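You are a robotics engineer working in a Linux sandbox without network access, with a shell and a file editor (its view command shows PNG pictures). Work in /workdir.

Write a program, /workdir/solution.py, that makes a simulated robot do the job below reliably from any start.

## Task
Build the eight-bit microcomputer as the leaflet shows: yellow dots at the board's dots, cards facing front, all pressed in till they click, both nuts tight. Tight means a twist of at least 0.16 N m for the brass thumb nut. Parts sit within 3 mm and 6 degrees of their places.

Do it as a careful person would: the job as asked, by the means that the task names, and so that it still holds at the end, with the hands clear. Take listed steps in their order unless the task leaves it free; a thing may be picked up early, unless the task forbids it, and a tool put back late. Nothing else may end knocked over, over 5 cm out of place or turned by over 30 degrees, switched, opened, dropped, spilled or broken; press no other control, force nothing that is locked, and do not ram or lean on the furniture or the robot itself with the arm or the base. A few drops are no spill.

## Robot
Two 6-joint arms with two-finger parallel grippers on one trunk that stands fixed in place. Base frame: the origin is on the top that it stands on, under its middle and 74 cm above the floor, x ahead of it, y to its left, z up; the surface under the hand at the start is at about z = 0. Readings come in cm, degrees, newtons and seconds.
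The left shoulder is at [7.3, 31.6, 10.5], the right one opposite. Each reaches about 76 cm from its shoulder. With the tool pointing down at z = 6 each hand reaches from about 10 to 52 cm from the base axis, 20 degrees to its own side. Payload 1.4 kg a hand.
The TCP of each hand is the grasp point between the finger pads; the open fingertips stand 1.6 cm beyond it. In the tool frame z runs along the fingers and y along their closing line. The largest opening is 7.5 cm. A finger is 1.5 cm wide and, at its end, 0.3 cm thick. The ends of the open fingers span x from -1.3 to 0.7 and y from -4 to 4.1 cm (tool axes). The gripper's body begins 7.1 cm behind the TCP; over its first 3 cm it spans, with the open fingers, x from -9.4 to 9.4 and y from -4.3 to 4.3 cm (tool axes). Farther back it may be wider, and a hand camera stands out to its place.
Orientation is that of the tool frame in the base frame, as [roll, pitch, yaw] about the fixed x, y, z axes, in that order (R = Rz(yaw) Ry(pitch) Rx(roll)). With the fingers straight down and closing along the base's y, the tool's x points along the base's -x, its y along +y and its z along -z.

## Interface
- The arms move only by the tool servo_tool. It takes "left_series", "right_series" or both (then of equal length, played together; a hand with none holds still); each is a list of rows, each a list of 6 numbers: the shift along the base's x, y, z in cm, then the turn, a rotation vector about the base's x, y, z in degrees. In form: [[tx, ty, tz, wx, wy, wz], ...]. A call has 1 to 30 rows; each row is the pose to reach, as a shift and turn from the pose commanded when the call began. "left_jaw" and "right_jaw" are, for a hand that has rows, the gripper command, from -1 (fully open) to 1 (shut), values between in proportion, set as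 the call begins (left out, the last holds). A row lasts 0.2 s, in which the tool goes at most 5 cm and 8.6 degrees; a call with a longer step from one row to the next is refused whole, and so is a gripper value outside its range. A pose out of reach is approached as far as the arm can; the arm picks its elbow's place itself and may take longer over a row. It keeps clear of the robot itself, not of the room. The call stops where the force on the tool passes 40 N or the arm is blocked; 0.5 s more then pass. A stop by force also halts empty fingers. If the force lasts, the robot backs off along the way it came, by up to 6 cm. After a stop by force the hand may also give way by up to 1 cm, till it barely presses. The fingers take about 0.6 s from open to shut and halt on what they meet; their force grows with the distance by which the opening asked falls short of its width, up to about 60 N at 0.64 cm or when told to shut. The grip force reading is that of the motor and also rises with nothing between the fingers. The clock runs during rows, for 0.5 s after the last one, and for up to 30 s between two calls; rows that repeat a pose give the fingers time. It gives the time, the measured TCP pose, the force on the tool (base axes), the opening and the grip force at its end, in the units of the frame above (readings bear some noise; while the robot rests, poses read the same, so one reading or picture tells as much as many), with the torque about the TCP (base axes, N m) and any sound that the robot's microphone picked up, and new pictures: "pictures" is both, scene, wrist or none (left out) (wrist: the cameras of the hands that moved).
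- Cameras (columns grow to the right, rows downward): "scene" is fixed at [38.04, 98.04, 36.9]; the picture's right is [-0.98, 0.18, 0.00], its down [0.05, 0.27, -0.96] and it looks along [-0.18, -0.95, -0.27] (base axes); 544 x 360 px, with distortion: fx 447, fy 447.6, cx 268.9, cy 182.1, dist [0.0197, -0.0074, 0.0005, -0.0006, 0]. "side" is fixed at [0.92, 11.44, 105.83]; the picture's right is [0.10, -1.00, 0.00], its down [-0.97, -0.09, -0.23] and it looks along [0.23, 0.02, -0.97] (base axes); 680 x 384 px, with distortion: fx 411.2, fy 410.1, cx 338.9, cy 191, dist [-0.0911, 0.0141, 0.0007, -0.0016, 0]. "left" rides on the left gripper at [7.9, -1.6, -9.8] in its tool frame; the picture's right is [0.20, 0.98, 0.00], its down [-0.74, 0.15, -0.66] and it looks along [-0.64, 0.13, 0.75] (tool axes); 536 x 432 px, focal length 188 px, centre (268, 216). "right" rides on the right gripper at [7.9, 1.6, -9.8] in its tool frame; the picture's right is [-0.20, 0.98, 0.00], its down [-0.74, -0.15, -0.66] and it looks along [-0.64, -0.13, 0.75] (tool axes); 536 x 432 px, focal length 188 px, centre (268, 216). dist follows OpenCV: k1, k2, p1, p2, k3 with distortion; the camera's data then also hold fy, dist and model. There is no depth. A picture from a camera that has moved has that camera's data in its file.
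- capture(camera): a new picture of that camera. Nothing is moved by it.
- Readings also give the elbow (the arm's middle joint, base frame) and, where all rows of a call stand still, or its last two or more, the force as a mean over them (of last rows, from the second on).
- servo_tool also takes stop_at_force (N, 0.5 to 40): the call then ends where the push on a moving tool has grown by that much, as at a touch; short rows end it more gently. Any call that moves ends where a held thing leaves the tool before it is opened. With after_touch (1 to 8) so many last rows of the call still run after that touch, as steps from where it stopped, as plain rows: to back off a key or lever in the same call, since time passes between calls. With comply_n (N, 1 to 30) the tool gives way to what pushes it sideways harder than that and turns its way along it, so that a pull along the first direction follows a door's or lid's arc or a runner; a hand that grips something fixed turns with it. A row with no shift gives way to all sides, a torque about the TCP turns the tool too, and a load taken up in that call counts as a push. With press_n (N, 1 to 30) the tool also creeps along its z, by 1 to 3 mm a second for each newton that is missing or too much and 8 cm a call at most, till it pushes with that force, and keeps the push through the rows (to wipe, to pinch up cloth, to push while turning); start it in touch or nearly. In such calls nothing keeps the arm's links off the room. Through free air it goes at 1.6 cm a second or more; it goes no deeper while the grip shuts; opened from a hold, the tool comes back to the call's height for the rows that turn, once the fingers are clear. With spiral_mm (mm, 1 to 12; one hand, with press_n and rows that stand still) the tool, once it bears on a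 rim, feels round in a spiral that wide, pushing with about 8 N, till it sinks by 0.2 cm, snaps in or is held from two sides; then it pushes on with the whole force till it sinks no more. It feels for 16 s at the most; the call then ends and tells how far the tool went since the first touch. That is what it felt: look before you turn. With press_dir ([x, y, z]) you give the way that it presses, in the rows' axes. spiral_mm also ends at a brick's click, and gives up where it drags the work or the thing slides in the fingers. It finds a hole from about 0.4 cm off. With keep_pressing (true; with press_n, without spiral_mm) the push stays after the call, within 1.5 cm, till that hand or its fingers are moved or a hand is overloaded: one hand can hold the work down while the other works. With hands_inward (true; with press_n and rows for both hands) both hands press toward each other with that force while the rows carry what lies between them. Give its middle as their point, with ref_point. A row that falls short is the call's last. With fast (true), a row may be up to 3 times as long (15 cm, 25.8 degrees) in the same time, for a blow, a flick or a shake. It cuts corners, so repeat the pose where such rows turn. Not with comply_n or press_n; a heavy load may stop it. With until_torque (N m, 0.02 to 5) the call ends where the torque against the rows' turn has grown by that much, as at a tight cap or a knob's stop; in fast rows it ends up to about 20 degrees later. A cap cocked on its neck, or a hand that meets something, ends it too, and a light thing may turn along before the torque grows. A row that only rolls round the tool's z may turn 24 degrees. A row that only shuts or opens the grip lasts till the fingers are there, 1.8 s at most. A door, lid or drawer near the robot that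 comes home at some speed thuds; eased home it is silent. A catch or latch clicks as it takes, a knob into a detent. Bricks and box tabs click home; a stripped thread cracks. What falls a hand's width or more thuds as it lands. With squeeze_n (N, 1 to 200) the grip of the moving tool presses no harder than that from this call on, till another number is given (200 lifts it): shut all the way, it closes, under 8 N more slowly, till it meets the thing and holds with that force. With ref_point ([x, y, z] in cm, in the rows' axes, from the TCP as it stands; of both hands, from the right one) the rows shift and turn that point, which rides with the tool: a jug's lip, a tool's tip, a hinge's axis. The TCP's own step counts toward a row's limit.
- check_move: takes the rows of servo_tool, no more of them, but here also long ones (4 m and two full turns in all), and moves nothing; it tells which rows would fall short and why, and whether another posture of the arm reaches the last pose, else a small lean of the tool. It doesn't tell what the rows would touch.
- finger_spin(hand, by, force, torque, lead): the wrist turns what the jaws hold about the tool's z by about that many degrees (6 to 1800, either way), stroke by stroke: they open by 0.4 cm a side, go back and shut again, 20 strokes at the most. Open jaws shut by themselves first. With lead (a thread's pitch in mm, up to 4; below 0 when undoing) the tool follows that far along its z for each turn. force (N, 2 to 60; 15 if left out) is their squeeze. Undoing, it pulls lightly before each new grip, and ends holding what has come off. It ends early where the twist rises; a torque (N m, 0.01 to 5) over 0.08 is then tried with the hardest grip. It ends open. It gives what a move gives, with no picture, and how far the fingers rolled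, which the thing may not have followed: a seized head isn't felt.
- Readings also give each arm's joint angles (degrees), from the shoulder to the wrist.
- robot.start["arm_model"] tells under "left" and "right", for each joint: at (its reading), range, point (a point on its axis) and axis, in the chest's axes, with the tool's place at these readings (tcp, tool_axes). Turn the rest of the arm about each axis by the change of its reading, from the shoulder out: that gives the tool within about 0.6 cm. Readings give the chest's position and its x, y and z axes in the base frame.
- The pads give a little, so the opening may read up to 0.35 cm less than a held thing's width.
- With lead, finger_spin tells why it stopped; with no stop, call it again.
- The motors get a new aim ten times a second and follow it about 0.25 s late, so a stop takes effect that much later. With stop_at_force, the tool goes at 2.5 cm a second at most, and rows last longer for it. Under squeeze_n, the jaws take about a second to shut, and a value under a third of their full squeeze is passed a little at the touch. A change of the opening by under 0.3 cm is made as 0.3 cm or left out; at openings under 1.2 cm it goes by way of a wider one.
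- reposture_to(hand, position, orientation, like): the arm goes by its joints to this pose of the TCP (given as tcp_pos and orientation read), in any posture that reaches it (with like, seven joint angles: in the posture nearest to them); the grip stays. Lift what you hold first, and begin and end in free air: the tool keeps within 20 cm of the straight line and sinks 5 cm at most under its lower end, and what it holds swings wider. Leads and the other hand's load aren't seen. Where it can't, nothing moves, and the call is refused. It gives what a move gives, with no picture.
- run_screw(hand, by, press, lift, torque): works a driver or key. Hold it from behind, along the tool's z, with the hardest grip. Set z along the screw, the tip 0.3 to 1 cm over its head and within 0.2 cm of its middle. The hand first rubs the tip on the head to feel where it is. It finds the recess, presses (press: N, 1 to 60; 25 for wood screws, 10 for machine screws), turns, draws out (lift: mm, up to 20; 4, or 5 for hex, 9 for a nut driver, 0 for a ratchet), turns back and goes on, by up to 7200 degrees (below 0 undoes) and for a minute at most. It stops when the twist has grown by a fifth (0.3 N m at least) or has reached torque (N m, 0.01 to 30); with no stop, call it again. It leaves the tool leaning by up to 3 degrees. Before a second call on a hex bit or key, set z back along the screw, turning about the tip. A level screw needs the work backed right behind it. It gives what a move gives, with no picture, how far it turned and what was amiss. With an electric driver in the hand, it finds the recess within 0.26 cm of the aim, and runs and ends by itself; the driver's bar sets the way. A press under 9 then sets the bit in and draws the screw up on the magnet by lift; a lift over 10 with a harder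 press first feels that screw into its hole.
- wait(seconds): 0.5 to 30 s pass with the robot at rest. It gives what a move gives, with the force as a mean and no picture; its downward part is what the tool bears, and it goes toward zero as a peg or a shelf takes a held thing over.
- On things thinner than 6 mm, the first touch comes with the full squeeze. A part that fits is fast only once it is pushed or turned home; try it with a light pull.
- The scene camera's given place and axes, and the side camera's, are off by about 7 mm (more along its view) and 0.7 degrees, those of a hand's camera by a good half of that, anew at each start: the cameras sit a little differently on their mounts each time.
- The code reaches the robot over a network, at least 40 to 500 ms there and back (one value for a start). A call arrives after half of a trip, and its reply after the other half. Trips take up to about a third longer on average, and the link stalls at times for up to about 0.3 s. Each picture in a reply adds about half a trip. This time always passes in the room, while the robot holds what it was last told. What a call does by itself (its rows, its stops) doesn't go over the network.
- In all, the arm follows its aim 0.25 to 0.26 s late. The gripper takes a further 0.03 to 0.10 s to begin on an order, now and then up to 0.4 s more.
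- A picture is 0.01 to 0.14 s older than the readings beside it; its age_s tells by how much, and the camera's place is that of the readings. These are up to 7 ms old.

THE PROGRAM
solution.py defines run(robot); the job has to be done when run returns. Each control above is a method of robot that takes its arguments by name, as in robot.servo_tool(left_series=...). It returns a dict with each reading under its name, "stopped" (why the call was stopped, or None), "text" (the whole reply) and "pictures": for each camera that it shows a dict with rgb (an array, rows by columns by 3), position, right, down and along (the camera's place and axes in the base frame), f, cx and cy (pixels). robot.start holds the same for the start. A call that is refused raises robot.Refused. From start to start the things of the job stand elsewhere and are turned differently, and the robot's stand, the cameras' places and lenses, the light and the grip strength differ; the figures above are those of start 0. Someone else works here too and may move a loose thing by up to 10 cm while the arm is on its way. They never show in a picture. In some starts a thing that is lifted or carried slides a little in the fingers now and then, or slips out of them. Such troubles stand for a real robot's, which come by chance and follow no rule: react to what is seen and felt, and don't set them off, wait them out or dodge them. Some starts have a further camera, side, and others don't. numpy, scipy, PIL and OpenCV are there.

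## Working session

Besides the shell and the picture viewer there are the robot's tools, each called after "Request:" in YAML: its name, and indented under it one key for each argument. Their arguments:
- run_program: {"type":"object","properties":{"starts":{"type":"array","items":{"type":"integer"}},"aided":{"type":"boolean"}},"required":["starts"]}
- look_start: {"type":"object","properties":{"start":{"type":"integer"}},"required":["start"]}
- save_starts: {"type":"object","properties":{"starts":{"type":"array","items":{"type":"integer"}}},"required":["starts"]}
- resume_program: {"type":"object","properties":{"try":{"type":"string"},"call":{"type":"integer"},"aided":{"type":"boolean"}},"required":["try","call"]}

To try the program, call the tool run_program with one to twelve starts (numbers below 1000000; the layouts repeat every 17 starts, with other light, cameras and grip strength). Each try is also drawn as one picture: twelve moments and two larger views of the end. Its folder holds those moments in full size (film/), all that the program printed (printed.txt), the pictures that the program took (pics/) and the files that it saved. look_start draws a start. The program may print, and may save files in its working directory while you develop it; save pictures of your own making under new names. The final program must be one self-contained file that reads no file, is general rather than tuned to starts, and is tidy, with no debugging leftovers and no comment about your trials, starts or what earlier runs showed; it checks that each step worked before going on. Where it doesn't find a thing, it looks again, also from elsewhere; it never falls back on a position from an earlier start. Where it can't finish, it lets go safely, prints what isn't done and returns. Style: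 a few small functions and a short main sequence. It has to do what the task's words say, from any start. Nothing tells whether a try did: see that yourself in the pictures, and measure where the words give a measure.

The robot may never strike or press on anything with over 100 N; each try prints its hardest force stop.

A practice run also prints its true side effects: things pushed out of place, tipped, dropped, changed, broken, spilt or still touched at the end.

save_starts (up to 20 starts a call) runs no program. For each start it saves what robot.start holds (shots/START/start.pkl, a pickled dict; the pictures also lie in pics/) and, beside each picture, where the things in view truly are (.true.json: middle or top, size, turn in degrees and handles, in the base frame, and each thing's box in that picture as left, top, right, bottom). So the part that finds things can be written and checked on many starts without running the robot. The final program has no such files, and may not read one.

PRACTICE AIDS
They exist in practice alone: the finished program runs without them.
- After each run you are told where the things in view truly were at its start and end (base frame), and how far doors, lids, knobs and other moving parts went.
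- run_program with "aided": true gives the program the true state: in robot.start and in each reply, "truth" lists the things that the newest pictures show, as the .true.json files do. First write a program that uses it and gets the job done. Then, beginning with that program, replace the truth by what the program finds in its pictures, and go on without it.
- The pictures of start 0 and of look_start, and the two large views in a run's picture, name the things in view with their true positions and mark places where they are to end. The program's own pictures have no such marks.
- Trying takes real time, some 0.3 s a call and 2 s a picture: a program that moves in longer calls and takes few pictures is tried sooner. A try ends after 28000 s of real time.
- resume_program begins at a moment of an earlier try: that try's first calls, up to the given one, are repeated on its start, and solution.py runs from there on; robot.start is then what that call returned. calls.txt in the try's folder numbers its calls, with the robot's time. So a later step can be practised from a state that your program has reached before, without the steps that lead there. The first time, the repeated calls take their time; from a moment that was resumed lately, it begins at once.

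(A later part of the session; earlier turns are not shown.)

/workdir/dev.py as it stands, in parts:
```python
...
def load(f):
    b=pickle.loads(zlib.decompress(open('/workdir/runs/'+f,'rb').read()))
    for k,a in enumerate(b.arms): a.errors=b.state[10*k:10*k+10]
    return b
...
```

```bash
cd /workdir && awk '/FIT back nut/{f=1} f' runs/033_start128/log.txt | grep -vE "hindrance" | cut -c1-190 | head -120
```

```text
[951] FIT back nut real 1614 cpu 145
[955]  plan back nut right tilt 20 [ -1.83  24.13  97.35  56.01 111.19  76.68] None 6.3s
[959]     see tray  w 0.45 q 0.48 3 [-0.72  0.07 -0.    0.5  -0.1  -1.35]
[959]     see back nut  w 0.54 q 0.54 [ 0.   -0.02  0.    0.  ]
[960]  grip
[962]     see tray  w 0.38 q 0.44  [-0.11  0.03  0.06  0.1  -0.03 -0.35]
[962]     see back nut  w 0.47 q 0.49 [ 0.02 -0.01  0.   -0.  ]
[963]    settle 1 [0.02 0.01 0.06] [-0.27  0.05  0.22] bias [-0.01 -0.25 -0.01  0.36  0.23  0.11]
[964]   height -0.09
[967]    settle 3 [ 0.03  0.   -0.07] [-0.11 -0.06  0.13] bias [ 0.02 -0.24  0.03  0.2   0.3   0.05]
[968]     see back nut  w 0.28 q 0.36 [ 0.24 -0.01 -0.   -0.  ]
[970]    settle 2 [0.05 0.05 0.15] [-0.21 -0.15  0.13] bias [ 0.06 -0.43  0.22  0.26  0.35  0.07]
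[971]     see back nut  w 0.26 q 0.33 [-0.04 -0.04  0.    0.  ]
[973]    settle 2 [ 0.05 -0.02  0.02] [ 0.23  0.02 -0.05] bias [-0.07  0.02 -0.34  0.64  0.24  0.1 ]
[974]     see back nut  w 0.33 q 0.40 [ 0.06  0.01 -0.    0.  ]
[976]    grip 2.28 50.2
[977]  insert
[980]     see board  w 0.20 q 0.42 3 [-0.54  0.33 -0.11  1.61  1.34 -0.98]
[980]     held w 0.36 q 0.58 moved 0.17 rel [ -0.21  -0.37   2.77 -43.46] true [ -0.26  -0.39   2.8  137.     3.  ]
[980]  gauge
[985]     see board  w 0.16 q 0.38  [ 0.14  0.17 -0.01  0.19 -0.18 -0.48]
[985]     held w 0.35 q 0.58 moved 0.00 rel [ -0.09  -2.98   1.24 -44.71] true [ -0.11  -2.99   1.3  136.     0.  ]
[987]    settle 2 [0.02 0.   0.03] [ 0.06 -0.29  0.07] bias [-0.16 -0.29  0.34 -0.24  0.08 -0.13]
[988]     see board  w 0.13 q 0.33  [-0.22 -0.21  0.05 -0.12  0.16  0.33]
[988]     held w 0.36 q 0.58 moved 0.00 rel [  0.22  -2.55   0.58 -45.41] true [  0.2   -2.59   0.6  135.     1.  ]
[989]    settle 1 [-0.06 -0.06  0.07] [0.06 0.04 0.02] bias [-0.16 -0.29  0.34 -0.24  0.08 -0.13]
[990]     see board  w 0.15 q 0.35  [-0.   -0.03 -0.02 -0.08  0.01 -0.1 ]
[990]     held w 0.35 q 0.56 moved 0.01 rel [  0.05  -2.85   0.7  -44.94] true [ -0.01  -2.89   0.7  136.     1.  ]
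[992]    push 2 [2.8 1.7 0.9] [ 0.02 -0.03 -0.01]
[993]     see board  w 0.13 q 0.33  [ 0.04  0.03 -0.02  0.07 -0.11  0.09]
[993]     held w 0.35 q 0.53 moved 0.00 rel [ -0.01  -2.85  -0.01 -44.97] true [ -0.01  -2.89   0.   136.     1.  ]
[993]   landed [ 0.  -2.8  0. ] miss [-0.01 -0.05 -0.01] true [ -0.01  -2.89   0.   136.     1.  ]
[993]   height 0.01
[997]     see board  w 0.18 q 0.39  [ 0.13  0.2  -0.04  0.01  0.05 -0.24]
[997]     held w 0.33 q 0.58 moved 0.01 rel [ -0.03  -0.01   1.8  -44.83] true [ -0.06  -0.09   1.8  136.     1.  ]
[1001]    settle 4 [ 0.02 -0.06  0.02] [-0.02  0.08 -0.03] bias [-0.21 -0.01 -0.34  0.16 -0.   -0.16]
[1002]     see board  w 0.17 q 0.36  [-0.11 -0.22  0.03  0.01  0.05  0.18]
[1002]     held w 0.35 q 0.59 moved 0.00 rel [  0.18   0.26   1.08 -45.15] true [  0.15   0.21   1.2  136.     1.  ]
[1011]    settle 9 [ 0.03 -0.   -0.05] [ 0.06 -0.08 -0.15] bias [-0.16 -0.14  0.02 -0.06 -0.   -0.16]
[1012]     see board  w 0.18 q 0.38  [-0.03  0.02  0.02  0.09  0.07  0.01]
[1012]     held w 0.36 q 0.58 moved 0.00 rel [  0.03   0.03   1.01 -44.89] true [ -0.06   0.01   1.   136.     1.  ]
[1014]    push 2 [3.1 3.  1. ] [ 0.06 -0.06 -0.06]
[1015]     see board  w 0.16 q 0.36  [ 0.07  0.07 -0.04  0.05 -0.06  0.01]
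[1015]     held w 0.34 q 0.53 moved 0.01 rel [  0.03   0.04   0.43 -45.1 ] true [ -0.06   0.01   0.5  136.     0.  ]
[1015]   landed [0.  0.  0.8] miss [ 0.03  0.04 -0.37] true [ -0.06   0.01   0.5  136.     0.  ]
[1018]  tighten
[1027]  strokes left 144 tilt 25
[1031]     see board NOT w 0.00 q 0.00 3 [ 0.  0.  0.  0. -0. -0.]
[1031]     see board NOT w 0.00 q 0.00 3 [ 0.  0.  0.  0. -0. -0.]
[1031] SETBACK the board is not where it was
[1031]  recover
[1036]  locate
[1039]     see board  w 0.25 q 0.43 3 [ 0.12 -0.58  0.17 -2.13 -0.87  1.14]
[1039]     see back nut  w 0.48 q 0.67 [0.02 0.02 0.13 0.  ]
[1039]   by_seat True [ 0.02  0.02  0.53 -0.    0.    0.  ]
[1039] FIT back nut real 1782 cpu 162
[1041]  plan back nut left tilt 15 [-38.37  35.67  58.74  71.74  87.96 -11.45] None 3.2s
[1044]     see board  w 0.22 q 0.41 3 [-0.14 -0.08 -0.17  0.32 -0.07  0.07]
[1044]     see back nut  w 0.41 q 0.47 [-0.02 -0.06 -0.   -0.  ]
[1045]  grip
[1047]     see board  w 0.21 q 0.41  [ 0.23 -0.05  0.2  -0.02 -0.12 -0.41]
[1047]     see back nut  w 0.47 q 0.57 [ 0.01  0.01 -0.01 -0.  ]
[1049]    settle 2 [ 0.1  -0.02  0.13] [ 0.22 -0.01 -0.11] bias [-0.15 -0.22  0.32  0.07  0.15 -0.14]
[1054]    settle 5 [ 0.02 -0.09  0.06] [ 0.1   0.09 -0.21] bias [-0.21  0.06 -0.12  0.34  0.12 -0.21]
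[1055]     see board  w 0.19 q 0.38  [-0.16  0.29  0.    0.19  0.13  0.45]
[1055]     see back nut  w 0.47 q 0.58 [-0.03  0.    0.02  0.  ]
[1056]    settle 1 [-0.01  0.03  0.02] [ 0.25  0.29 -0.12] bias [-0.21  0.06 -0.12  0.34  0.12 -0.21]
[1057]     see board  w 0.20 q 0.38  [ 0.03 -0.07 -0.02  0.08 -0.04  0.08]
[1057]     see back nut  w 0.42 q 0.50 [-0.05 -0.07  0.05 -0.  ]
[1059]    grip 2.22 50.3
[1060]  insert
[1061]   !! stopped in row 1 (left hand): the held thing left the tool; the commanded pose is now the measured one ['heard: thud']
[1061] SETBACK the left arm was stopped in row 1 (left hand): the held thing left the tool; the commanded pose is now the measured one
[1061]  recover
[1066]  locate
[1068]     see board  w 0.25 q 0.43 3 [ 0.21 -0.21  0.04 -0.31  0.04 -0.58]
[1068]     see back nut NOT w 0.00 q 0.00 [0. 0. 0. 0.]
[1068]   by_seat False [-0.05  0.12  1.98  0.25 -0.74  0.24]
[1070]     see board  w 0.19 q 0.42 3 [0.03 0.26 0.03 0.11 0.22 0.16]
[1075]     see board  w 0.20 q 0.41 3 [-0.39  0.27 -0.25  1.03  0.85 -0.36]
[1080]     see board  w 0.25 q 0.41 3 [ 0.43 -0.19  0.23 -0.98 -0.7   0.37]
[1085]     see board  w 0.17 q 0.38 3 [-0.28  0.11 -0.26  1.4   0.3  -0.49]
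[1090]     see board  w 0.18 q 0.41 3 [ 0.15 -0.06  0.28 -1.4  -0.33  0.43]
[1090]   found back nut None [ 42.99   4.71   1.72 -88.39]
[1090] FIT back nut real 1882 cpu 180
[1092]  plan back nut left tilt 15 [-35.    41.72  65.82  75.53  75.26 -98.11] None 2.6s
[1096]     see back nut  w 0.13 q 0.14 [ 2.34  0.01 -0.01 -0.  ]
[1099]  plan back nut left tilt 20 [-23.91  45.63  66.48  71.31 109.92 -86.49] None 1.9s
[1102]     see back nut  w 0.13 q 0.15 [-0.53  1.63  0.04  0.  ]
[1102]  grip
[1104]     see back nut  w 0.18 q 0.33 [-0.4 -0.2 -0.   0. ]
[1105]    settle 1 [ 0.09  0.09 -0.28] [ 0.13 -0.19 -0.09] bias [0. 0. 0. 0. 0. 0.]
[1106]   height -0.70
[1108]    settle 2 [ 0.04  0.02 -0.16] [-0.18  0.22 -0.27] bias [-0.03  0.39 -0.14  0.5   0.44 -0.14]
[1109]     see back nut  w 0.22 q 0.44 [ 0.05  0.12 -0.    0.  ]
[1110]    settle 1 [ 0.01 -0.01 -0.13] [-0.43  0.42 -0.07] bias [-0.03  0.39 -0.14  0.5   0.44 -0.14]
[1111]     see back nut  w 0.22 q 0.43 [ 0.01 -0.   -0.    0.  ]
[1113]    grip 0.0 28.8
[1113] SETBACK the fingers missed the back nut
[1113]  recover
[1118]  locate
[1121]     see board  w 0.25 q 0.44 3 [-0.02 -0.24 -0.12  0.11 -0.14 -0.21]
[1121]     see back nut NOT w 0.00 q 0.00 [0. 0. 0. 0.]
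[1121]   by_seat False [-1.38  3.6  -7.93 -0.11  0.14  0.21]
[1123]     see board  w 0.17 q 0.41 3 [ 0.    0.36  0.09 -0.04  0.01  0.44]
[1128]     see board  w 0.21 q 0.42 3 [-0.2   0.06 -0.2   0.93  0.8  -0.47]
[1133]     see board  w 0.19 q 0.39 3 [ 0.23 -0.16  0.08 -0.61 -0.66  0.31]
[1138]     see board  w 0.17 q 0.37 3 [-0.11  0.08 -0.14  0.91  0.28 -0.4 ]
[1143]     see board  w 0.19 q 0.40 3 [ 0.09  0.    0.23 -1.06 -0.25  0.29]
[1143]   found back nut None [ 42.93   4.37   1.57 -88.32]
[1143] FIT back nut real 1982 cpu 197
[1145]  plan back nut left tilt 15 [-35.44  41.84  65.95  75.14  75.14 -98.77] None 2.7s
[1149]     see back nut  w 0.16 q 0.14 [ 2.37  0.11 -0.01 -0.  ]
[1152]  plan back nut left tilt 15 [-36.79  41.22  67.25  63.11 101.8   49.02] None 2.0s
[1157]     see back nut NOT w 0.10 q 0.30 [ 0.  0.  0. -0.]
[1157] SETBACK the back nut is not where it should be
[1157]  recover
[1161]  locate
[1163]     see board  w 0.25 q 0.43 3 [ 0.05 -0.26 -0.04 -0.02  0.01 -0.16]
[1163]     see back nut NOT w 0.00 q 0.00 [-0.  0.  0. -0.]
```

```bash
cd /workdir && cat show.py | head -30; python - <<'EOF'
import pickle,numpy as np
D=pickle.load(open('runs/033_start132/data.pkl','rb'))
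for s in D['snaps']:
    if 1318<s['n']<1390: print(s['n'],s['side'],np.round(s['read'],1),s['gap'],[(t['centre'],t['foot_top_z'],t['yaw'],t['tilt']) for t in s['truth'] if 'nut' in t['name']])
EOF
sed -n 1350,1370p runs/033_start132/calls.txt; grep -n -A22 "^\[1344\]" runs/033_start132/log.txt | cut -c1-170
```

```text
# show.py RUN n1 n2 ... : pictures with the fits logged at these calls
from data import *
from dev import draw
import sys
d=glob.glob('/workdir/runs/'+sys.argv[1])[0]
D,S=snaps(d);S={s['n']:s for s in S};last={s['side']:s for s in S.values()}
b=Bench.__new__(Bench);b.board,b.tray,b.parts=make_board(),make_tray(),make_parts();b.rack=Rack([p for p in b.parts if p.kind=='card']);b.stands=[b.board,b.tray,b.rack]
TH={t.name:t for t in b.stands+b.parts}
args=sys.argv[2:];z=1.5;crop=(0,0,536,262);raw=False;cols=2
ims=[]
for a in args:
    if a.startswith('z='): z=float(a[2:]);continue
    if a.startswith('cols='): cols=int(a[5:]);continue
    if a.startswith('crop='): crop=tuple(int(x) for x in a[5:].split(','));continue
    if a=='raw': raw=not raw;continue
    n=int(a);s=S[n];im=(image(s['file'])*last[s['side']]['gain']).clip(0,255)
    arm=arm_of(d,dict(s,mount=last[s['side']]['mount']));hid=arm.hidden()
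    out=cv2.resize(np.ascontiguousarray(im.astype(np.uint8)[...,::-1]),None,fx=z,fy=z,interpolation=cv2.INTER_CUBIC)
    for f in D['fits']:
        if f['n']!=n or raw: continue
        t=TH[f['name']];own=list(t.solids)
        for k,L in f['on'].items(): own+=moved(TH[k].solids,L)
        m=Model(own,t.step);T=f['T'];pts,o,step=m.edges(T,hid)
        if not len(pts): continue
        uv,nn,w=nearest_edges(im,T,pts,o,step,1);r=((uv-pixels(apply(T,pts)))*nn).sum(1);w=w/(1+(r/.45)**2)**2
        for p,k in zip((pixels(apply(T,pts))+.5)*z-.5,w): cv2.circle(out,tuple(int(round(a*16)) for a in p),10,((255,255,0) if f['kind']=='stand' else (0,255,0)) if k>.3 else (0,0,255),-1,cv2.LINE_AA,4)
    out=np.ascontiguousarray(out[int(crop[1]*z):int(crop[3]*z),int(crop[0]*z):int(crop[2]*z)][::-1,::-1])
    cv2.putText(out,str(n),(3,14),0,.5,(0,255,255),1);ims.append(out)
H=max(i.shape[0] for i in ims);W=max(i.shape[1] for i in ims)
ims=[cv2.copyMakeBorder(i,0,H-i.shape[0],0,W-i.shape[1],cv2.BORDER_CONSTANT) for i in ims]
1319 right [  62.1   15.9   87.8   75.    96.3 -105.1] 2.27 [([27.9, -1.0, 10.7], [10.0, 11.4], -13.0, 0), ([44.4, -0.3, 9.7], [9.0, 10.3], 166.0, 0)]
1322 right [  61.9   15.8   89.4   73.3   96.3 -105.1] 2.27 [([28.0, -1.0, 10.1], [9.5, 10.8], -13.0, 0), ([44.4, -0.3, 9.7], [9.0, 10.3], 166.0, 0)]
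1348 left [ -50.6   21.8   76.5   83.2   87.5 -111.3] 3.64 [([28.0, -1.0, 10.1], [9.5, 10.8], -13.0, 0), ([44.4, -0.3, 9.7], [9.0, 10.3], 166.0, 0)]
1351 left [ -50.4   20.7   82.5   77.5   88.4 -110.6] 3.64 [([28.0, -1.0, 10.1], [9.5, 10.8], -13.0, 0), ([44.4, -0.3, 9.7], [9.0, 10.3], 166.0, 0)]
1366 left [ -49.9   20.8   82.2   77.5   88.4 -110.2] 3.64 [([28.8, -0.4, 10.2], [8.5, 11.9], 144.0, 90), ([44.4, -0.3, 9.7], [9.0, 10.3], 166.0, 0)]
1378 right [53.1 28.9 57.4 84.  91.9  1. ] 4.75 [([29.3, 3.2, 2.6], [1.2, 4.0], -179.0, 143), ([44.4, -0.3, 9.7], [9.0, 10.3], 166.0, 0)]
1386 left [ -46.8   15.2   81.7   80.1   96.7 -106.9] 4.18 [([29.3, 3.2, 2.6], [1.2, 4.0], -179.0, 143), ([44.4, -0.3, 9.7], [9.0, 10.3], 166.0, 0)]
1350 2408.4 s servo_tool
1351 2408.5 s capture
1352 2409.9 s servo_tool
1353 2412.3 s servo_tool
1354 2417.7 s servo_tool
1355 2423.1 s servo_tool
1356 2428.4 s servo_tool
1357 2429.2 s servo_tool
1358 2430.4 s servo_tool
1359 2431.9 s servo_tool
1360 2437.6 s servo_tool
1361 2442.9 s servo_tool
1362 2448.4 s servo_tool
1363 2449.4 s servo_tool
1364 2451.3 s servo_tool
1365 2453.5 s servo_tool
1366 2453.6 s capture
1367 2454.9 s servo_tool
1368 2457.9 s servo_tool
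1369 2459.4 s servo_tool
1370 2462.0 s servo_tool
907:[1344]  strokes left 222 tilt 5
908-[1348]     see board  w 0.17 q 0.37 3 [ 0.42 -0.19  0.17 -0.44 -0.84  0.38]
909-[1350]    settle 2 [-0.07 -0.04  0.1 ] [-0.07  0.13 -0.09] bias [-0.26 -0.61  1.35 -0.81  0.05  0.52]
910-[1351]     see board  w 0.16 q 0.36  [ 0.03  0.17  0.15 -0.07 -0.28  0.25]
911-[1353]    grip 2.23 47.1
912-[1357]    turn 0.05 [-0.28 -0.84  0.22  0.83  0.5   1.52] 2.23
913-[1363]   stroke False 216
914-[1365]    settle 2 [ 0.05  0.09 -0.  ] [-0.05 -0.14  0.06] bias [-0.15 -0.41  0.98 -0.51 -0.19  0.77]
915-[1366]     see board  w 0.17 q 0.35  [ 0.02  0.03  0.01 -0.   -0.07  0.04]
916-[1368]    grip 0.4 59.8
917-[1368] SETBACK the front nut is not on its stud
918-[1368]  recover
919-[1373]  locate
920-[1378]     see board  w 0.26 q 0.33 3 [-0.42 -0.03 -0.32  0.6   0.94 -0.62]
921-[1378]     see front nut  w 0.16 q 0.24 [-0.52 -1.1   0.16  0.  ]
922-[1378]   by_seat True [-0.52 -1.1   0.56  0.    0.    0.  ]
923-[1378] FIT front nut real 2817 cpu 179
924-[1382]  plan front nut left tilt 5 [ -46.35   14.22   92.25   70.66   96.81 -106.13] None 8.9s
925-[1386]     see board  w 0.23 q 0.40 3 [ 0.51 -0.18  0.28 -0.65 -0.79  0.37]
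926-[1386]     see front nut NOT w 0.07 q 0.17 [ 0. -0.  0. -0.]
927-[1386] SETBACK the front nut is not where it should be
928-[1386]  recover
929-[1390]  locate
```

```bash
cd /workdir && python show.py 033_start132 z=2.2 crop=150,40,400,262 cols=3 raw 1322 1348 1351 1366 1378 1386; cp /tmp/m.png /tmp/m1.png;  python show.py 033_start127 z=2.2 crop=150,40,400,262 cols=3 raw 1294 1307 1325 1328 1347 1351
```

```text
(no output)
```

View /tmp/m1.png

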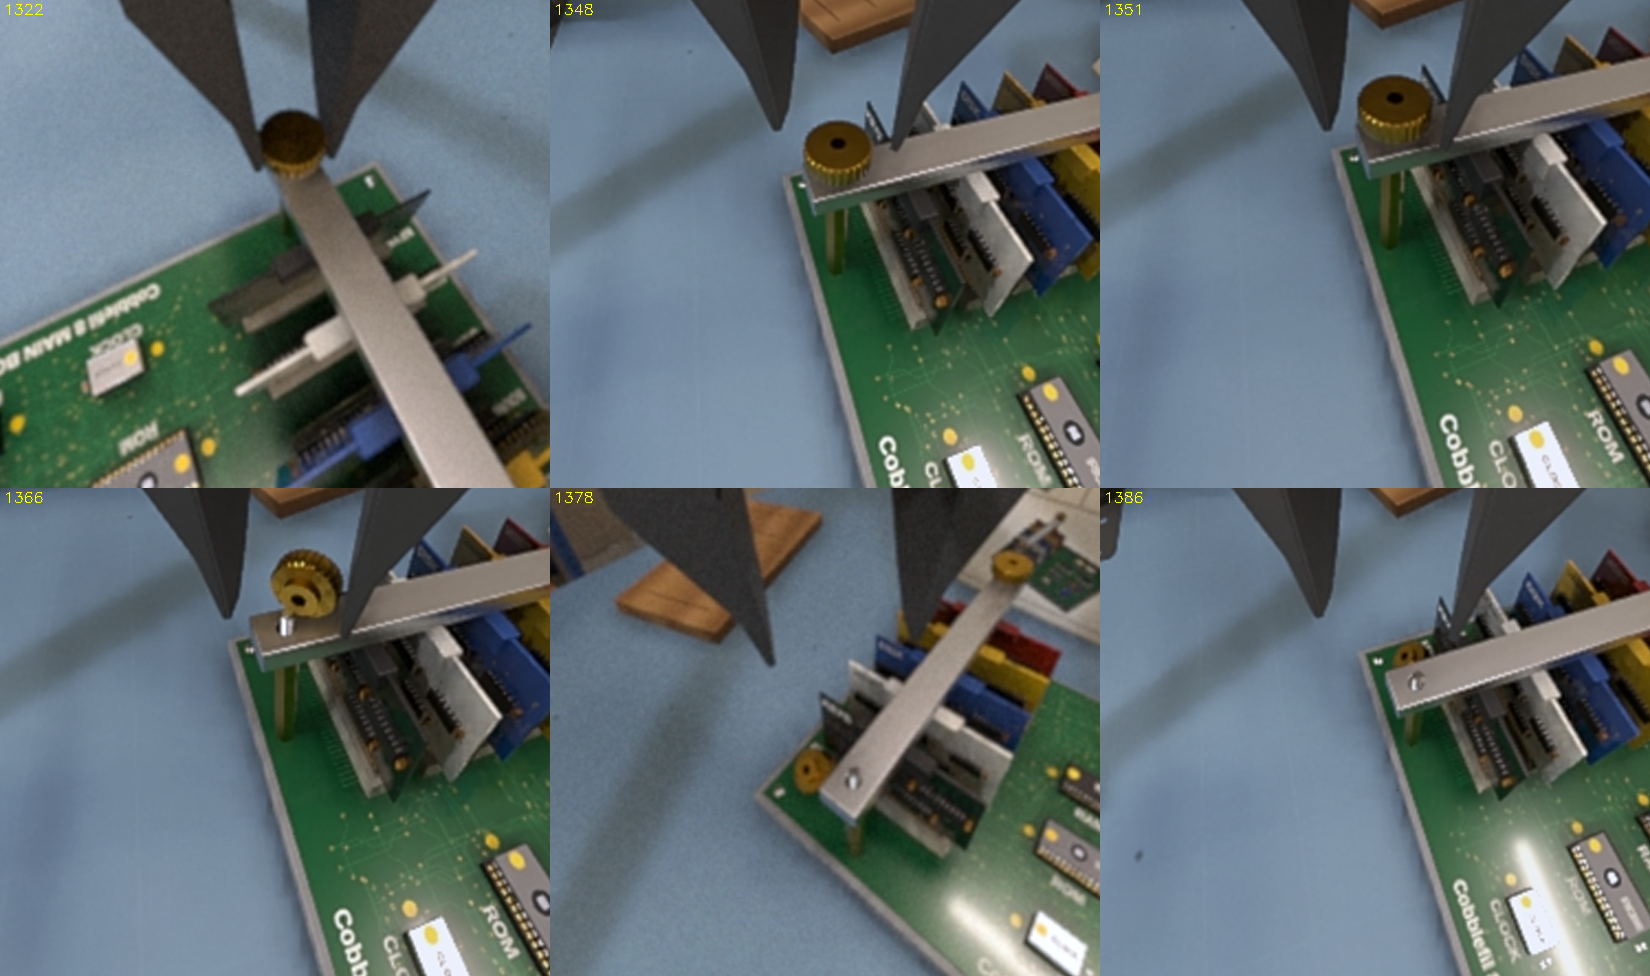

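```bash
cd /workdir && for r in runs/029_* runs/030_* runs/033_*; do grep -E "SETBACK|FIT|^\[[0-9]+\]  [a-z_]+$|left the tool.*\[" $r/log.txt | awk -v r=${r:5} '/FIT/{p=$3" "$4} /^\[[0-9]+\]  [a-z_]+$/{s=$1" "$2} /!!.*left the tool/{print r, p, "in", s, $1,$4,$5,$6,$NF}'; done; python - <<'EOF'
import pickle,numpy as np
for r,a,b,k in(('033_start128',1055,1125,'nut'),('033_start126',1135,1200,'nut')):
  D=pickle.load(open('runs/%s/data.pkl'%r,'rb'));last=None
  for s in D['snaps']:
    x=[(t['centre'],t['foot_top_z'],t['yaw'],t['tilt']) for t in s['truth'] if k in t['name']]
    if a<s['n']<b and x!=last: print(r,s['n'],x);last=x
EOF
```

```text
029_start88 back nut in [869] tighten [918] in row 7 []
033_start123 bar real in [758] insert [759] in row 6 []
033_start126 back nut in [937] tighten [957] in row 23 []
033_start126 front nut in [1141] insert [1142] in row 11 []
033_start128 back nut in [1060] insert [1061] in row 1 thud']
033_start132 bar real in [804] insert [805] in row 5 []
033_start128 1057 [([40.4, 2.3, 10.1], [9.5, 10.8], 47.0, 0), ([42.2, -27.7, 1.1], [0.4, 1.7], -83.0, 0)]
033_start128 1068 [([43.5, 3.8, 0.7], [0.0, 1.3], 121.0, 180), ([42.2, -27.7, 1.1], [0.4, 1.7], -83.0, 0)]
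033_start128 1121 []
033_start126 1138 [([23.0, 28.0, 9.7], [9.0, 10.3], 19.0, 0), ([33.8, 0.5, 1.1], [0.4, 1.7], -89.0, 0)]
033_start126 1149 [([23.0, 28.0, 9.7], [9.0, 10.3], 19.0, 0), ([27.1, -9.8, 1.1], [0.4, 1.7], -145.0, 0)]
033_start126 1196 [([23.0, 28.0, 9.7], [9.0, 10.3], 19.0, 0), ([27.3, -9.9, 1.1], [0.4, 1.7], -145.0, 0)]
```

```bash
cd /workdir && awk '/FIT bar/{f=1} f' runs/033_start131/log.txt | cut -c1-200 | head -64; python - <<'EOF'
import pickle,numpy as np
for r,a,b,k in(('033_start131',740,900,'bar'),):
  D=pickle.load(open('runs/%s/data.pkl'%r,'rb'));last=None
  for s in D['snaps']:
    x=[(t['centre'],t['foot_top_z'],t['yaw'],t['tilt']) for t in s['truth'] if k in t['name']]
    if a<s['n']<b and x and x!=last: print(r,s['n'],x);last=x
EOF
```

```text
[762] FIT bar real 1268 cpu 124
[765]    hindrance right [81.97 51.69 53.14 65.85 87.79 -8.95] inf right hand would fall short: row 7, 8, 9, 10, 11 (row 7: the arm would meet the robot's body; short by 1.5 cm and 0.0 degrees; anothe
[766]    hindrance right [82.02 48.52 59.64 52.57 86.01 -8.43] inf right hand would fall short: row 7, 8, 9, 10, 11, 12, 13, 14, 15 (row 7: the arm would meet the robot's body; short by 4.2 cm and 1.0
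[767]    hindrance right [81.61 44.96 65.28 55.48 86.79 -9.11] inf right hand would fall short: row 7, 9, 10, 11 (row 7: the arm would meet the robot's body; short by 0.8 cm and 0.0 degrees; another p
[768]    hindrance left [-69.15  -1.98 138.2   58.3   83.35  20.5 ] inf left hand would fall short: row 7, 8, 9, 10, 11, 13, 14 (row 7: the arm would meet the robot's body; short by 2.0 cm and 0.0 deg
[769]    hindrance left [-67.79  -7.42 141.27  55.75  84.77  22.19] inf left hand would fall short: row 7, 8, 9, 10, 11, 13, 14, 15 (row 7: the arm would meet the robot's body; short by 3.6 cm and 1.0
[770]    hindrance right [81.66 42.71 70.89 42.17 85.01 -8.41] inf right hand would fall short: row 7, 8, 9, 10, 11, 13, 14, 15 (row 7: the arm would meet the robot's body; short by 4.1 cm and 1.0 deg
[771]    hindrance right [81.22 39.41 75.39 45.98 85.74 -9.19] 18 right hand would fall short: row 9, 10 (row 9: the arm would meet the robot's body; short by 0.9 cm and 0.0 degrees; another posture o
[772]    hindrance left [-70.3    3.37 135.12  60.99  82.11  18.93] 18 left hand would fall short: row 9, 10 (row 9: the arm would meet the robot's body; short by 0.5 cm and 0.0 degrees; another postu
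[773]    hindrance left [-66.18 -12.94 144.33  53.4   86.42  24.01] inf left hand would fall short: row 6, 7, 8, 9, 10, 11, 12, 13, 14, 15 (row 6: the arm would meet the robot's body; short by 0.7 cm 
[774]    hindrance right [81.28 37.95 80.46 32.4  83.98 -8.31] inf right hand would fall short: row 7, 8, 9, 10, 11, 13, 14 (row 7: the arm would meet the robot's body; short by 3.8 cm and 1.0 degrees
[776]  plan bar left tilt 25 [-71.26   8.64 132.05  63.8   81.02  17.45] None 9.7s
[781]     see bar  w 0.32 q 0.60 [ 2.42 -2.82  0.68  0.7 ]
[786]  plan bar right tilt 15 [ 78.93  48.31  57.84  59.77  85.94 -12.37] None 7.2s
[791]     see bar  w 0.29 q 0.36 [ 0.55  1.88 -0.5  -0.08]
[791]  grip
[793]     see bar  w 0.18 q 0.40 [ 0.1  -0.12  0.14 -0.3 ]
[794]    settle 1 [ 0.   -0.03 -0.03] [-0.31  0.34  0.09] bias [-0.2  -0.21 -0.1   0.83 -0.12 -0.21]
[795]   height 0.28
[796]    settle 1 [-0.05 -0.03  0.11] [-0.14  0.35 -0.01] bias [-0.2  -0.21 -0.1   0.83 -0.12 -0.21]
[797]     see bar  w 0.20 q 0.36 [-0.22  0.37 -0.02  1.16]
[798]   !! None ['right hand out of reach, approached as far as the arm can: row 8 (row 8: the arm would meet the other arm; short by 1.0 cm and 1.0 degrees)']
[798] SETBACK the right arm fell short
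[798]  recover
[803]  locate
[803]   by_seat False [-24.92 -15.73  -7.66   2.59   1.22  82.  ]
[809]   confirm bar ['0.46/0.83', '0.46/0.83', '0.46/0.83', '0.11/0.10', '0.13/0.11'] [16.52 20.2   0.97  0.02 -0.4   2.78]
[809] FIT bar real 1319 cpu 129
[810]    hindrance left [-37.43 -36.62 155.93  50.85  99.82  50.62] 18 left hand would fall short: row 10, 14 (row 10: the arm would meet the robot's body; short by 1.0 cm and 0.0 degrees; another pos
[814]  plan bar right tilt 10 [ 78.13  47.14  61.28  62.46  86.93 -13.97] None 6.6s
[819]     see bar  w 0.29 q 0.50 [ 0.23  1.15  0.37 -0.26]
[820]  grip
[822]     see bar  w 0.23 q 0.50 [ 0.19 -0.11 -0.04 -0.22]
[824]    settle 2 [-0.07 -0.03  0.21] [ 0.01 -0.13  0.02] bias [-0.21 -0.16 -0.21  0.5   0.02 -0.04]
[825]   height 0.05
[829]    settle 4 [-0.05  0.   -0.04] [-0.03 -0.03 -0.17] bias [ 0.13  0.33  0.76 -0.26 -0.13  0.16]
[830]     see bar NOT w 0.11 q 0.13 [ 0.  0.  0. -0.]
[830] SETBACK the bar is not where it should be
[830]  recover
[835]  locate
[835]   by_seat False [-24.78 -15.37  -7.86   2.6    0.73  81.28]
[841]   confirm bar ['0.05/0.03', '0.16/0.31', '0.08/0.08', '0.08/0.07', '0.15/0.28'] [ 16.05  13.83 -12.19  -0.66  -1.47   6.51]
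[843]   confirm bar ['0.13/0.19', '0.13/0.19', '0.04/0.08', '0.12/0.18', '0.12/0.17'] [ 17.93  15.62 -10.17   2.63   5.66   6.53]
[866]   confirm bar ['0.03/0.05', '0.14/0.36', '0.13/0.36', '0.08/0.21', '0.00/0.00'] [34.25 46.1  -1.15 -0.97  0.77 -0.88]
[869]   confirm bar ['0.08/0.13', '0.16/0.31', '0.07/0.08', '0.11/0.09', '0.14/0.23'] [ 16.47  14.4  -11.94  -0.8    1.04   6.49]
[871]   confirm bar ['0.12/0.17', '0.12/0.17', '0.12/0.17', '0.11/0.15', '0.06/0.05'] [17.29 16.57 -7.4   2.25  0.62  5.3 ]
[873]   confirm bar ['0.03/0.05', '0.02/0.01', '0.02/0.05', '0.03/0.06', '0.07/0.16'] [ 35.27   4.02  -0.03  -1.85  -6.04 118.  ]
[894]   confirm bar ['0.12/0.14', '0.09/0.14', '0.08/0.14', '0.09/0.16', '0.13/0.21'] [ 53.14   3.48   0.39  -5.45   1.27 -14.01]
[898]   confirm bar ['0.07/0.16', '0.08/0.07', '0.08/0.14', '0.08/0.13', '0.10/0.14'] [ 24.24 -26.33  -2.83   0.73   1.9  101.09]
[902]   confirm bar ['0.07/0.15', '0.03/0.04', '0.08/0.39', '0.01/0.00', '0.02/0.01'] [ 38.37   4.31  -3.36  -3.56   0.08 102.74]
[924]   confirm bar ['0.09/0.12', '0.07/0.12', '0.07/0.14', '0.08/0.14', '0.06/0.10'] [  54.71    6.36    0.75   -0.05   -0.35 -131.78]
[929]   confirm bar ['0.08/0.13', '0.07/0.19', '0.08/0.10', '0.09/0.19', '0.04/0.04'] [ 55.43 -10.17  -3.26 -12.33   7.71 -14.98]
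[933]   confirm bar ['0.06/0.07', '0.04/0.03', '0.12/0.29', '0.12/0.36', '0.05/0.04'] [51.12 37.52  0.58  0.29 -0.24 89.36]
[933] SETBACK in recover the bar is not to be seen
[933]  recover
[936]  locate
[936]   by_seat False [-24.78 -15.36  -8.23   0.75  -0.56  81.27]
[938]   confirm bar ['0.07/0.08', '0.09/0.10', '0.14/0.23', '0.10/0.14', '0.09/0.11'] [14.91 24.67 -8.87  0.32  9.36  6.12]
[962]   confirm bar ['0.06/0.08', '0.03/0.05', '0.06/0.08', '0.06/0.18', '0.12/0.16'] [17.08 15.85 -8.7   3.45 -1.84  5.31]
[965]   confirm bar ['0.14/0.28', '0.13/0.31', '0.13/0.32', '0.10/0.26', '0.05/0.06'] [38.33 45.73 -6.95 -1.7   0.79 -0.61]
[968]   confirm bar ['0.03/0.05', '0.03/0.04', '0.04/0.06', '0.01/0.00', '0.01/0.00'] [ 33.69   7.83   0.37  -0.5   -0.27 174.35]
[990]   confirm bar ['0.10/0.18', '0.18/0.25', '0.09/0.17', '0.11/0.20', '0.11/0.18'] [53.44  4.68 -0.35 -6.17  2.46 -7.75]
[992]   confirm bar ['0.17/0.28', '0.16/0.22', '0.07/0.11', '0.09/0.15', '0.16/0.21'] [54.47  4.1  -0.41 -8.01  0.66 -9.23]
[994]   confirm bar ['0.21/0.40', '0.19/0.34', '0.10/0.18', '0.09/0.20', '0.17/0.25'] [54.55  3.19 -1.89 -1.91  7.51 -3.68]
033_start131 743 [([15.6, 21.1, 0.5], [0.0, 1.0], -177.0, 0)]
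033_start131 797 [([15.7, 21.1, 0.5], [0.0, 1.0], -177.0, 0)]
033_start131 830 [([14.8, 21.0, 0.9], [0.0, 1.8], -161.0, 90)]
```

```bash
cd /workdir && python show.py 033_start131 z=1.3 cols=3 781 791 797 809 819 822 830 841 ; grep -E "^\[(82[2-9])\]" runs/033_start131/log.txt; sed -n 820,831p runs/033_start131/calls.txt
```

```text
[822]     see bar  w 0.23 q 0.50 [ 0.19 -0.11 -0.04 -0.22]
[824]    settle 2 [-0.07 -0.03  0.21] [ 0.01 -0.13  0.02] bias [-0.21 -0.16 -0.21  0.5   0.02 -0.04]
[825]   height 0.05
[829]    settle 4 [-0.05  0.   -0.04] [-0.03 -0.03 -0.17] bias [ 0.13  0.33  0.76 -0.26 -0.13  0.16]
820 1332.0 s servo_tool
821 1332.1 s capture
822 1334.5 s servo_tool
823 1337.2 s servo_tool
824 1339.8 s servo_tool
825 1342.4 s servo_tool
826 1344.8 s servo_tool
827 1347.2 s servo_tool
828 1349.7 s servo_tool
829 1349.8 s capture
830 1351.4 s servo_tool
831 1352.2 s reposture_to
```

View /tmp/m.png

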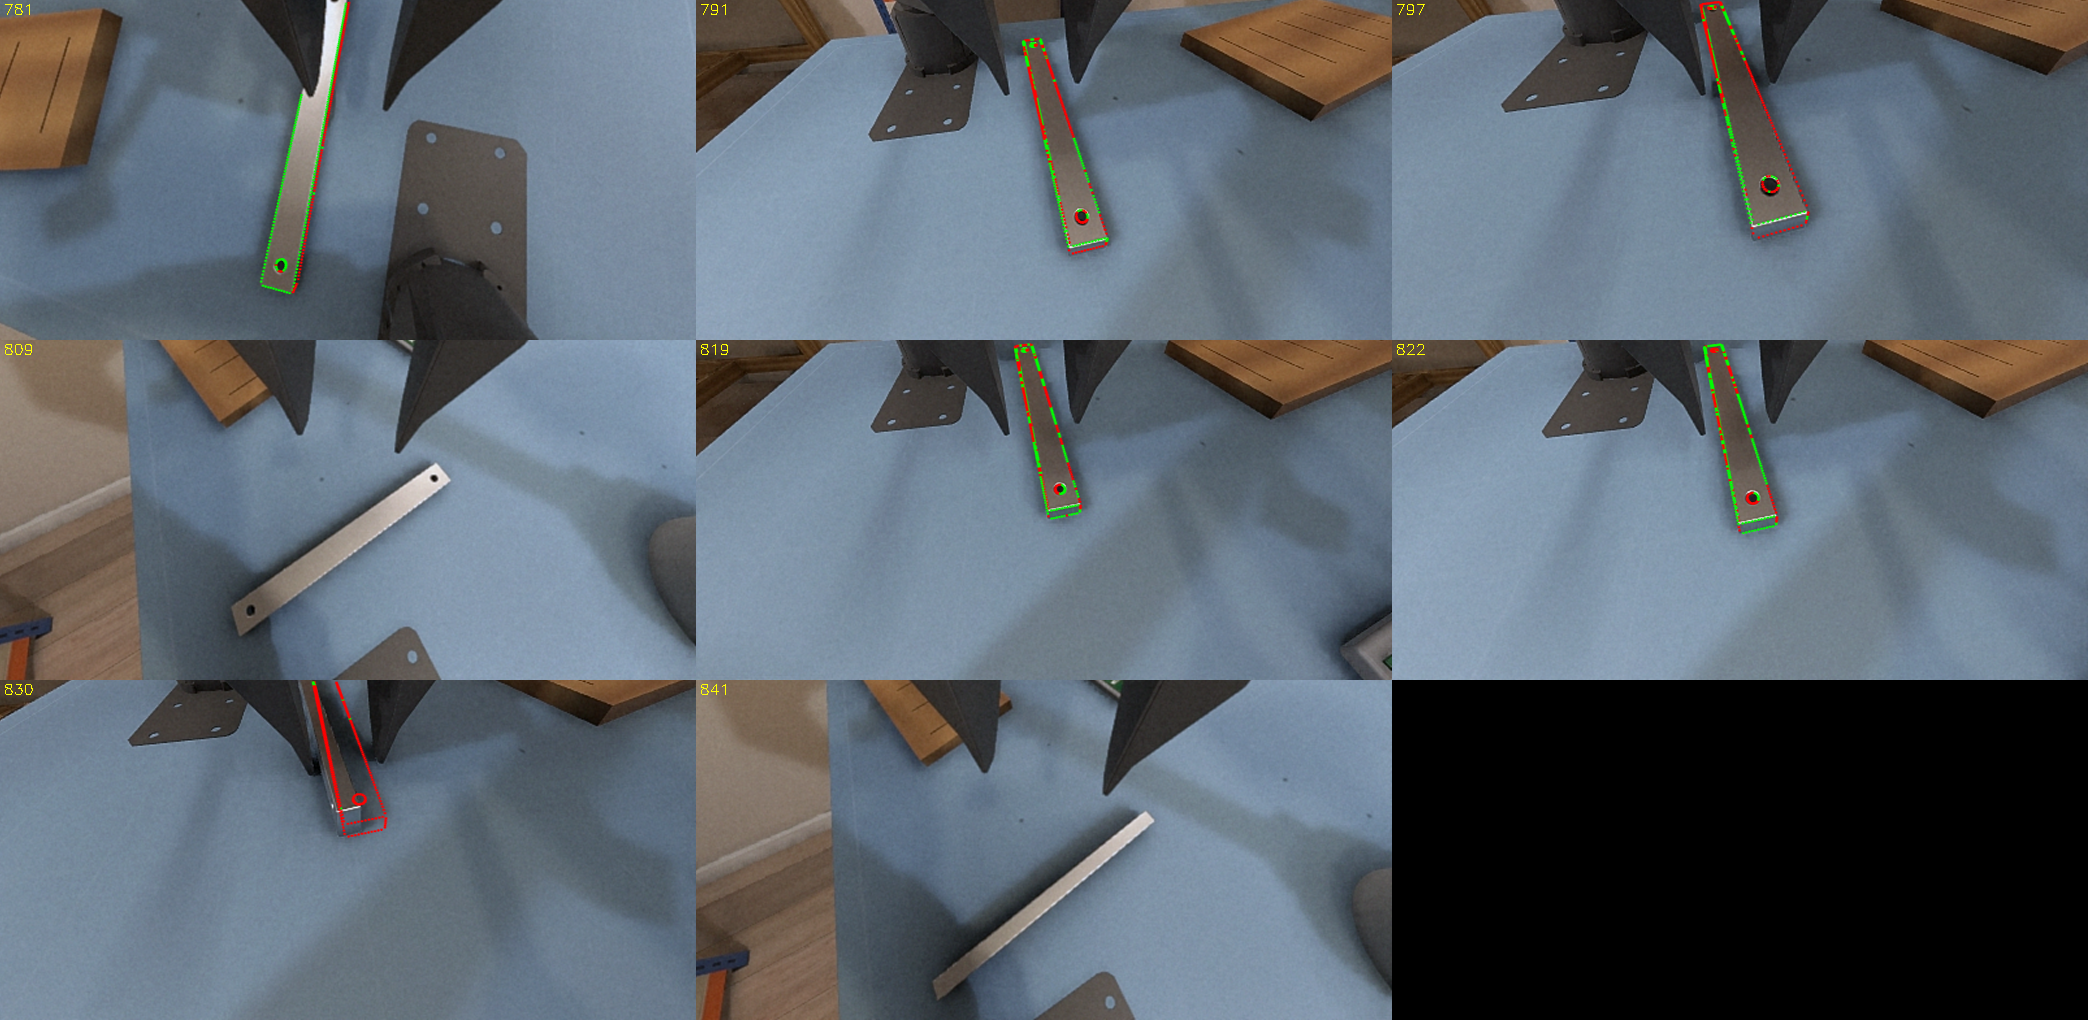

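```bash
cd /workdir && for r in 123 132; do awk '/FIT bar/{f=1} /FIT back nut/{f=0} f' runs/033_start$r/log.txt | grep -vE "hindrance|see board|held w" | cut -c1-170 | head -42 | grep -B16 -A7 "left the tool.*\["; done; python - <<'EOF'
import pickle,numpy as np
for r,a,b,k in(('033_start123',740,790,'bar'),('033_start132',760,830,'bar')):
  D=pickle.load(open('runs/%s/data.pkl'%r,'rb'));last=None
  for s in D['snaps']:
    x=[(t['centre'],t['foot_top_z'],t['yaw'],t['tilt']) for t in s['truth'] if k in t['name']]
    if a<s['n']<b and x and x!=last: print(r,s['n'],x);last=x
EOF
```

```text
[736] FIT bar real 1229 cpu 126
[738]  plan bar left tilt 5 [-14.92  38.54  76.66  66.82  84.71 -98.27] None 2.4s
[743]     see bar  w 0.40 q 0.47 [-0.3  -1.39 -0.21 -2.96]
[744]  grip
[746]     see bar  w 0.35 q 0.42 [-0.02 -0.29 -0.04 -0.54]
[748]    settle 2 [ 0.03  0.02 -0.05] [ 0.14  0.02 -0.12] bias [-0.34 -0.25  0.61 -0.12 -0.15 -0.51]
[749]   height 0.19
[751]    settle 2 [-0.01 -0.02 -0.04] [ 0.05 -0.07 -0.02] bias [-0.26 -0.51  0.63 -0.16 -0.11 -0.29]
[752]     see bar  w 0.22 q 0.37 [ 0.06  0.41 -0.    0.28]
[754]    settle 2 [-0.08 -0.03  0.04] [-0.14 -0.28 -0.08] bias [-0.21 -0.27  0.46  0.17 -0.07 -0.51]
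[755]     see bar  w 0.22 q 0.37 [ 0.06  0.02  0.   -0.29]
[757]    grip 1.73 52.9
[758]  insert
[759]   !! stopped in row 6 (left hand): the held thing left the tool; the commanded pose is now the measured one []
[759] SETBACK the left arm was stopped in row 6 (left hand): the held thing left the tool; the commanded pose is now the measured one
[759]  recover
[764]  locate
[764]   by_seat False [ 8.65 14.28 -1.86  1.47  0.94 60.92]
[767]   confirm bar ['0.06/0.06', '0.02/0.01', '0.09/0.11', '0.09/0.13', '0.12/0.11'] [53.72 24.3   0.14 -0.51 -0.54 37.86]
[791]   confirm bar ['0.34/0.33', '0.09/0.11', '0.00/0.00', '0.09/0.08', '0.03/0.01'] [ 46.17  14.77  -0.38  -4.28   1.73 158.56]
[791] FIT bar real 1307 cpu 137
[777]  locate
[777]   by_seat False [ -11.06  -21.33   -7.61    1.09   -1.21 -165.2 ]
[780]   confirm bar ['0.27/0.45', '0.37/0.51', '0.23/0.36', '0.07/0.07', '0.27/0.40'] [ 14.43   9.28   0.28  -0.82   1.97 107.2 ]
[780] FIT bar real 1315 cpu 131
[785]  plan bar right tilt 15 [ 81.24  28.09  92.79  52.47 105.22  63.17] None 6.8s
[789]     see bar  w 0.32 q 0.34 [ 0.87 -0.12  0.35 -0.09]
[790]  grip
[792]     see bar  w 0.26 q 0.51 [-0.06 -0.43 -0.2  -0.07]
[793]    settle 1 [-0.04  0.09 -0.11] [-0.23 -0.22 -0.  ] bias [0. 0. 0. 0. 0. 0.]
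[794]   height 0.40
[796]    settle 2 [0.04 0.02 0.  ] [ 0.12 -0.3   0.11] bias [-0.13 -0.26  0.4   0.1   0.1  -0.16]
[797]     see bar  w 0.19 q 0.32 [ 0.03 -0.27 -0.01  0.3 ]
[800]    settle 3 [-0.01  0.04  0.03] [0.18 0.17 0.11] bias [-0.21  0.04 -0.17  0.5  -0.01 -0.02]
[801]     see bar  w 0.19 q 0.31 [-0.    0.01 -0.    0.03]
[803]    grip 1.73 60.0
[804]  insert
[805]   !! stopped in row 5 (right hand): the held thing left the tool; the commanded pose is now the measured one []
[805] SETBACK the right arm was stopped in row 5 (right hand): the held thing left the tool; the commanded pose is now the measured one
[805]  recover
[810]  locate
[810]   by_seat False [ -11.58  -17.9    -3.5     1.38    2.32 -167.54]
[815]   confirm bar ['0.41/0.48', '0.49/0.71', '0.21/0.45', '0.41/0.48', '0.49/0.70'] [ 13.59   9.74   1.03  -0.05  -0.28 107.4 ]
[817]   confirm bar ['0.23/0.48', '0.24/0.49', '0.31/0.46', '0.11/0.13', '0.23/0.49'] [ 15.3    8.55  -1.84 -19.15  13.73 106.18]
[817] FIT bar real 1360 cpu 134
033_start123 743 [([46.4, 16.1, 0.5], [0.0, 1.0], -11.0, 0)]
033_start123 767 [([45.6, 16.0, 0.5], [0.0, 1.0], -19.0, 0)]
033_start132 765 [([14.3, 10.1, 0.5], [0.0, 1.0], -73.0, 0)]
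033_start132 815 [([14.0, 10.4, 0.5], [0.0, 1.0], -73.0, 0)]
```

```bash
cd /workdir && for r in 120 133; do grep -B26 -A3 "SETBACK the left arm was stopped in row 3" runs/033_start$r/log.txt | grep -vE "hindrance|see board|held w" | cut -c1-170; echo; done
```

```text
[791]  gauge
[799]    settle 3 [-0.02 -0.01 -0.07] [ 0.07 -0.11  0.01] bias [ 0.11 -0.22  0.2   0.4   0.1  -0.06]
[802]    push 10 [-0.6  1.9 13.3] [-0.04 -0.07 -0.1 ]
[803]   landed [1.2 0.  0.8] miss [-0.19 -0.04 -0.07] true [ 1.13 -0.07  0.7   0.    1.  ]
[803]   height 0.07
[809]    settle 2 [-0.01  0.03  0.01] [-0.38 -0.06  0.1 ] bias [ 0.03 -0.32  0.17  0.31 -0.14 -0.13]
[812]    push 10 [-1.1  0.4 12.4] [-0.07 -0.1  -0.2 ]
[813]   landed [0.  0.  0.8] miss [-0.03  0.04 -0.28] true [0.02 0.07 0.4  0.   1.  ]
[814]    push 10 [-0.4  0.6 14. ] [-0.02 -0.02 -0.01]
[815]    push 13 [-1.1  1.3 15.3] [-0.05 -0.05 -0.04]
[816]    push 16 [-0.6  2.3 19.2] [-0.02 -0.02 -0.04]
[817]   !! stopped in row 3 (left hand): the force on the tool passed its limit at 40 N (the readings are from after the stop); the commanded pose is now the measured one
[817] SETBACK the left arm was stopped in row 3 (left hand): the force on the tool passed its limit at 40 N (the readings are from after the stop); the commanded pose is 
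[817]  recover
[824]   confirm board ['0.23/0.41', '0.23/0.41', '0.23/0.41', '0.23/0.41', '0.23/0.41'] [ 28.83   2.61   0.05  -0.81   0.62 -91.96]

[1173]    push 10 [-0.3 -0.4  7.4] [-0.11  0.   -0.14]
[1174]   landed [1.2 0.  0.8] miss [ 0.06  0.12 -0.12] true [1.23 0.1  0.7  0.   0.  ]
[1174]   height 0.12
[1183]    settle 5 [-0.01  0.05 -0.07] [ 0.14  0.09 -0.09] bias [-0.17 -0.74  1.07 -0.76  0.01 -0.17]
[1185]    settle 1 [ 0.01  0.01 -0.07] [-0.06  0.07  0.29] bias [-0.17 -0.74  1.07 -0.76  0.01 -0.17]
[1188]    push 10 [-2.8  1.5  4.3] [-0.13 -0.01 -0.29]
[1189]   landed [0.  0.  0.8] miss [-0.02  0.02 -0.15] true [-0.12 -0.04  0.6  -1.    0.  ]
[1190]    push 10 [ 0.7 -0.5  7. ] [-0.02 -0.02 -0.01]
[1191]    push 13 [ 3.5 -3.8 12.2] [-0.02  0.02 -0.11]
[1192]    push 16 [ 1.4 -1.6 13.3] [-0.03 -0.   -0.05]
[1193]    push 19 [-2.1  1.7 14.2] [-0.05  0.   -0.08]
[1194]    push 22 [ 1.  -2.6 19.6] [-0.02  0.03 -0.07]
[1195]    push 25 [ 0.2 -0.4 21.7] [-0.05  0.12 -0.17]
[1196]   !! stopped in row 3 (left hand): the force on the tool passed its limit at 40 N (the readings are from after the stop); the commanded pose is now the measured on
[1196] SETBACK the left arm was stopped in row 3 (left hand): the force on the tool passed its limit at 40 N (the readings are from after the stop); the commanded pose is
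[1196]  recover
[1203]   confirm board ['0.19/0.41', '0.07/0.13', '0.19/0.41', '0.06/0.07', '0.08/0.08'] [33.7   0.45  0.1   0.79 -0.21 99.03]
```

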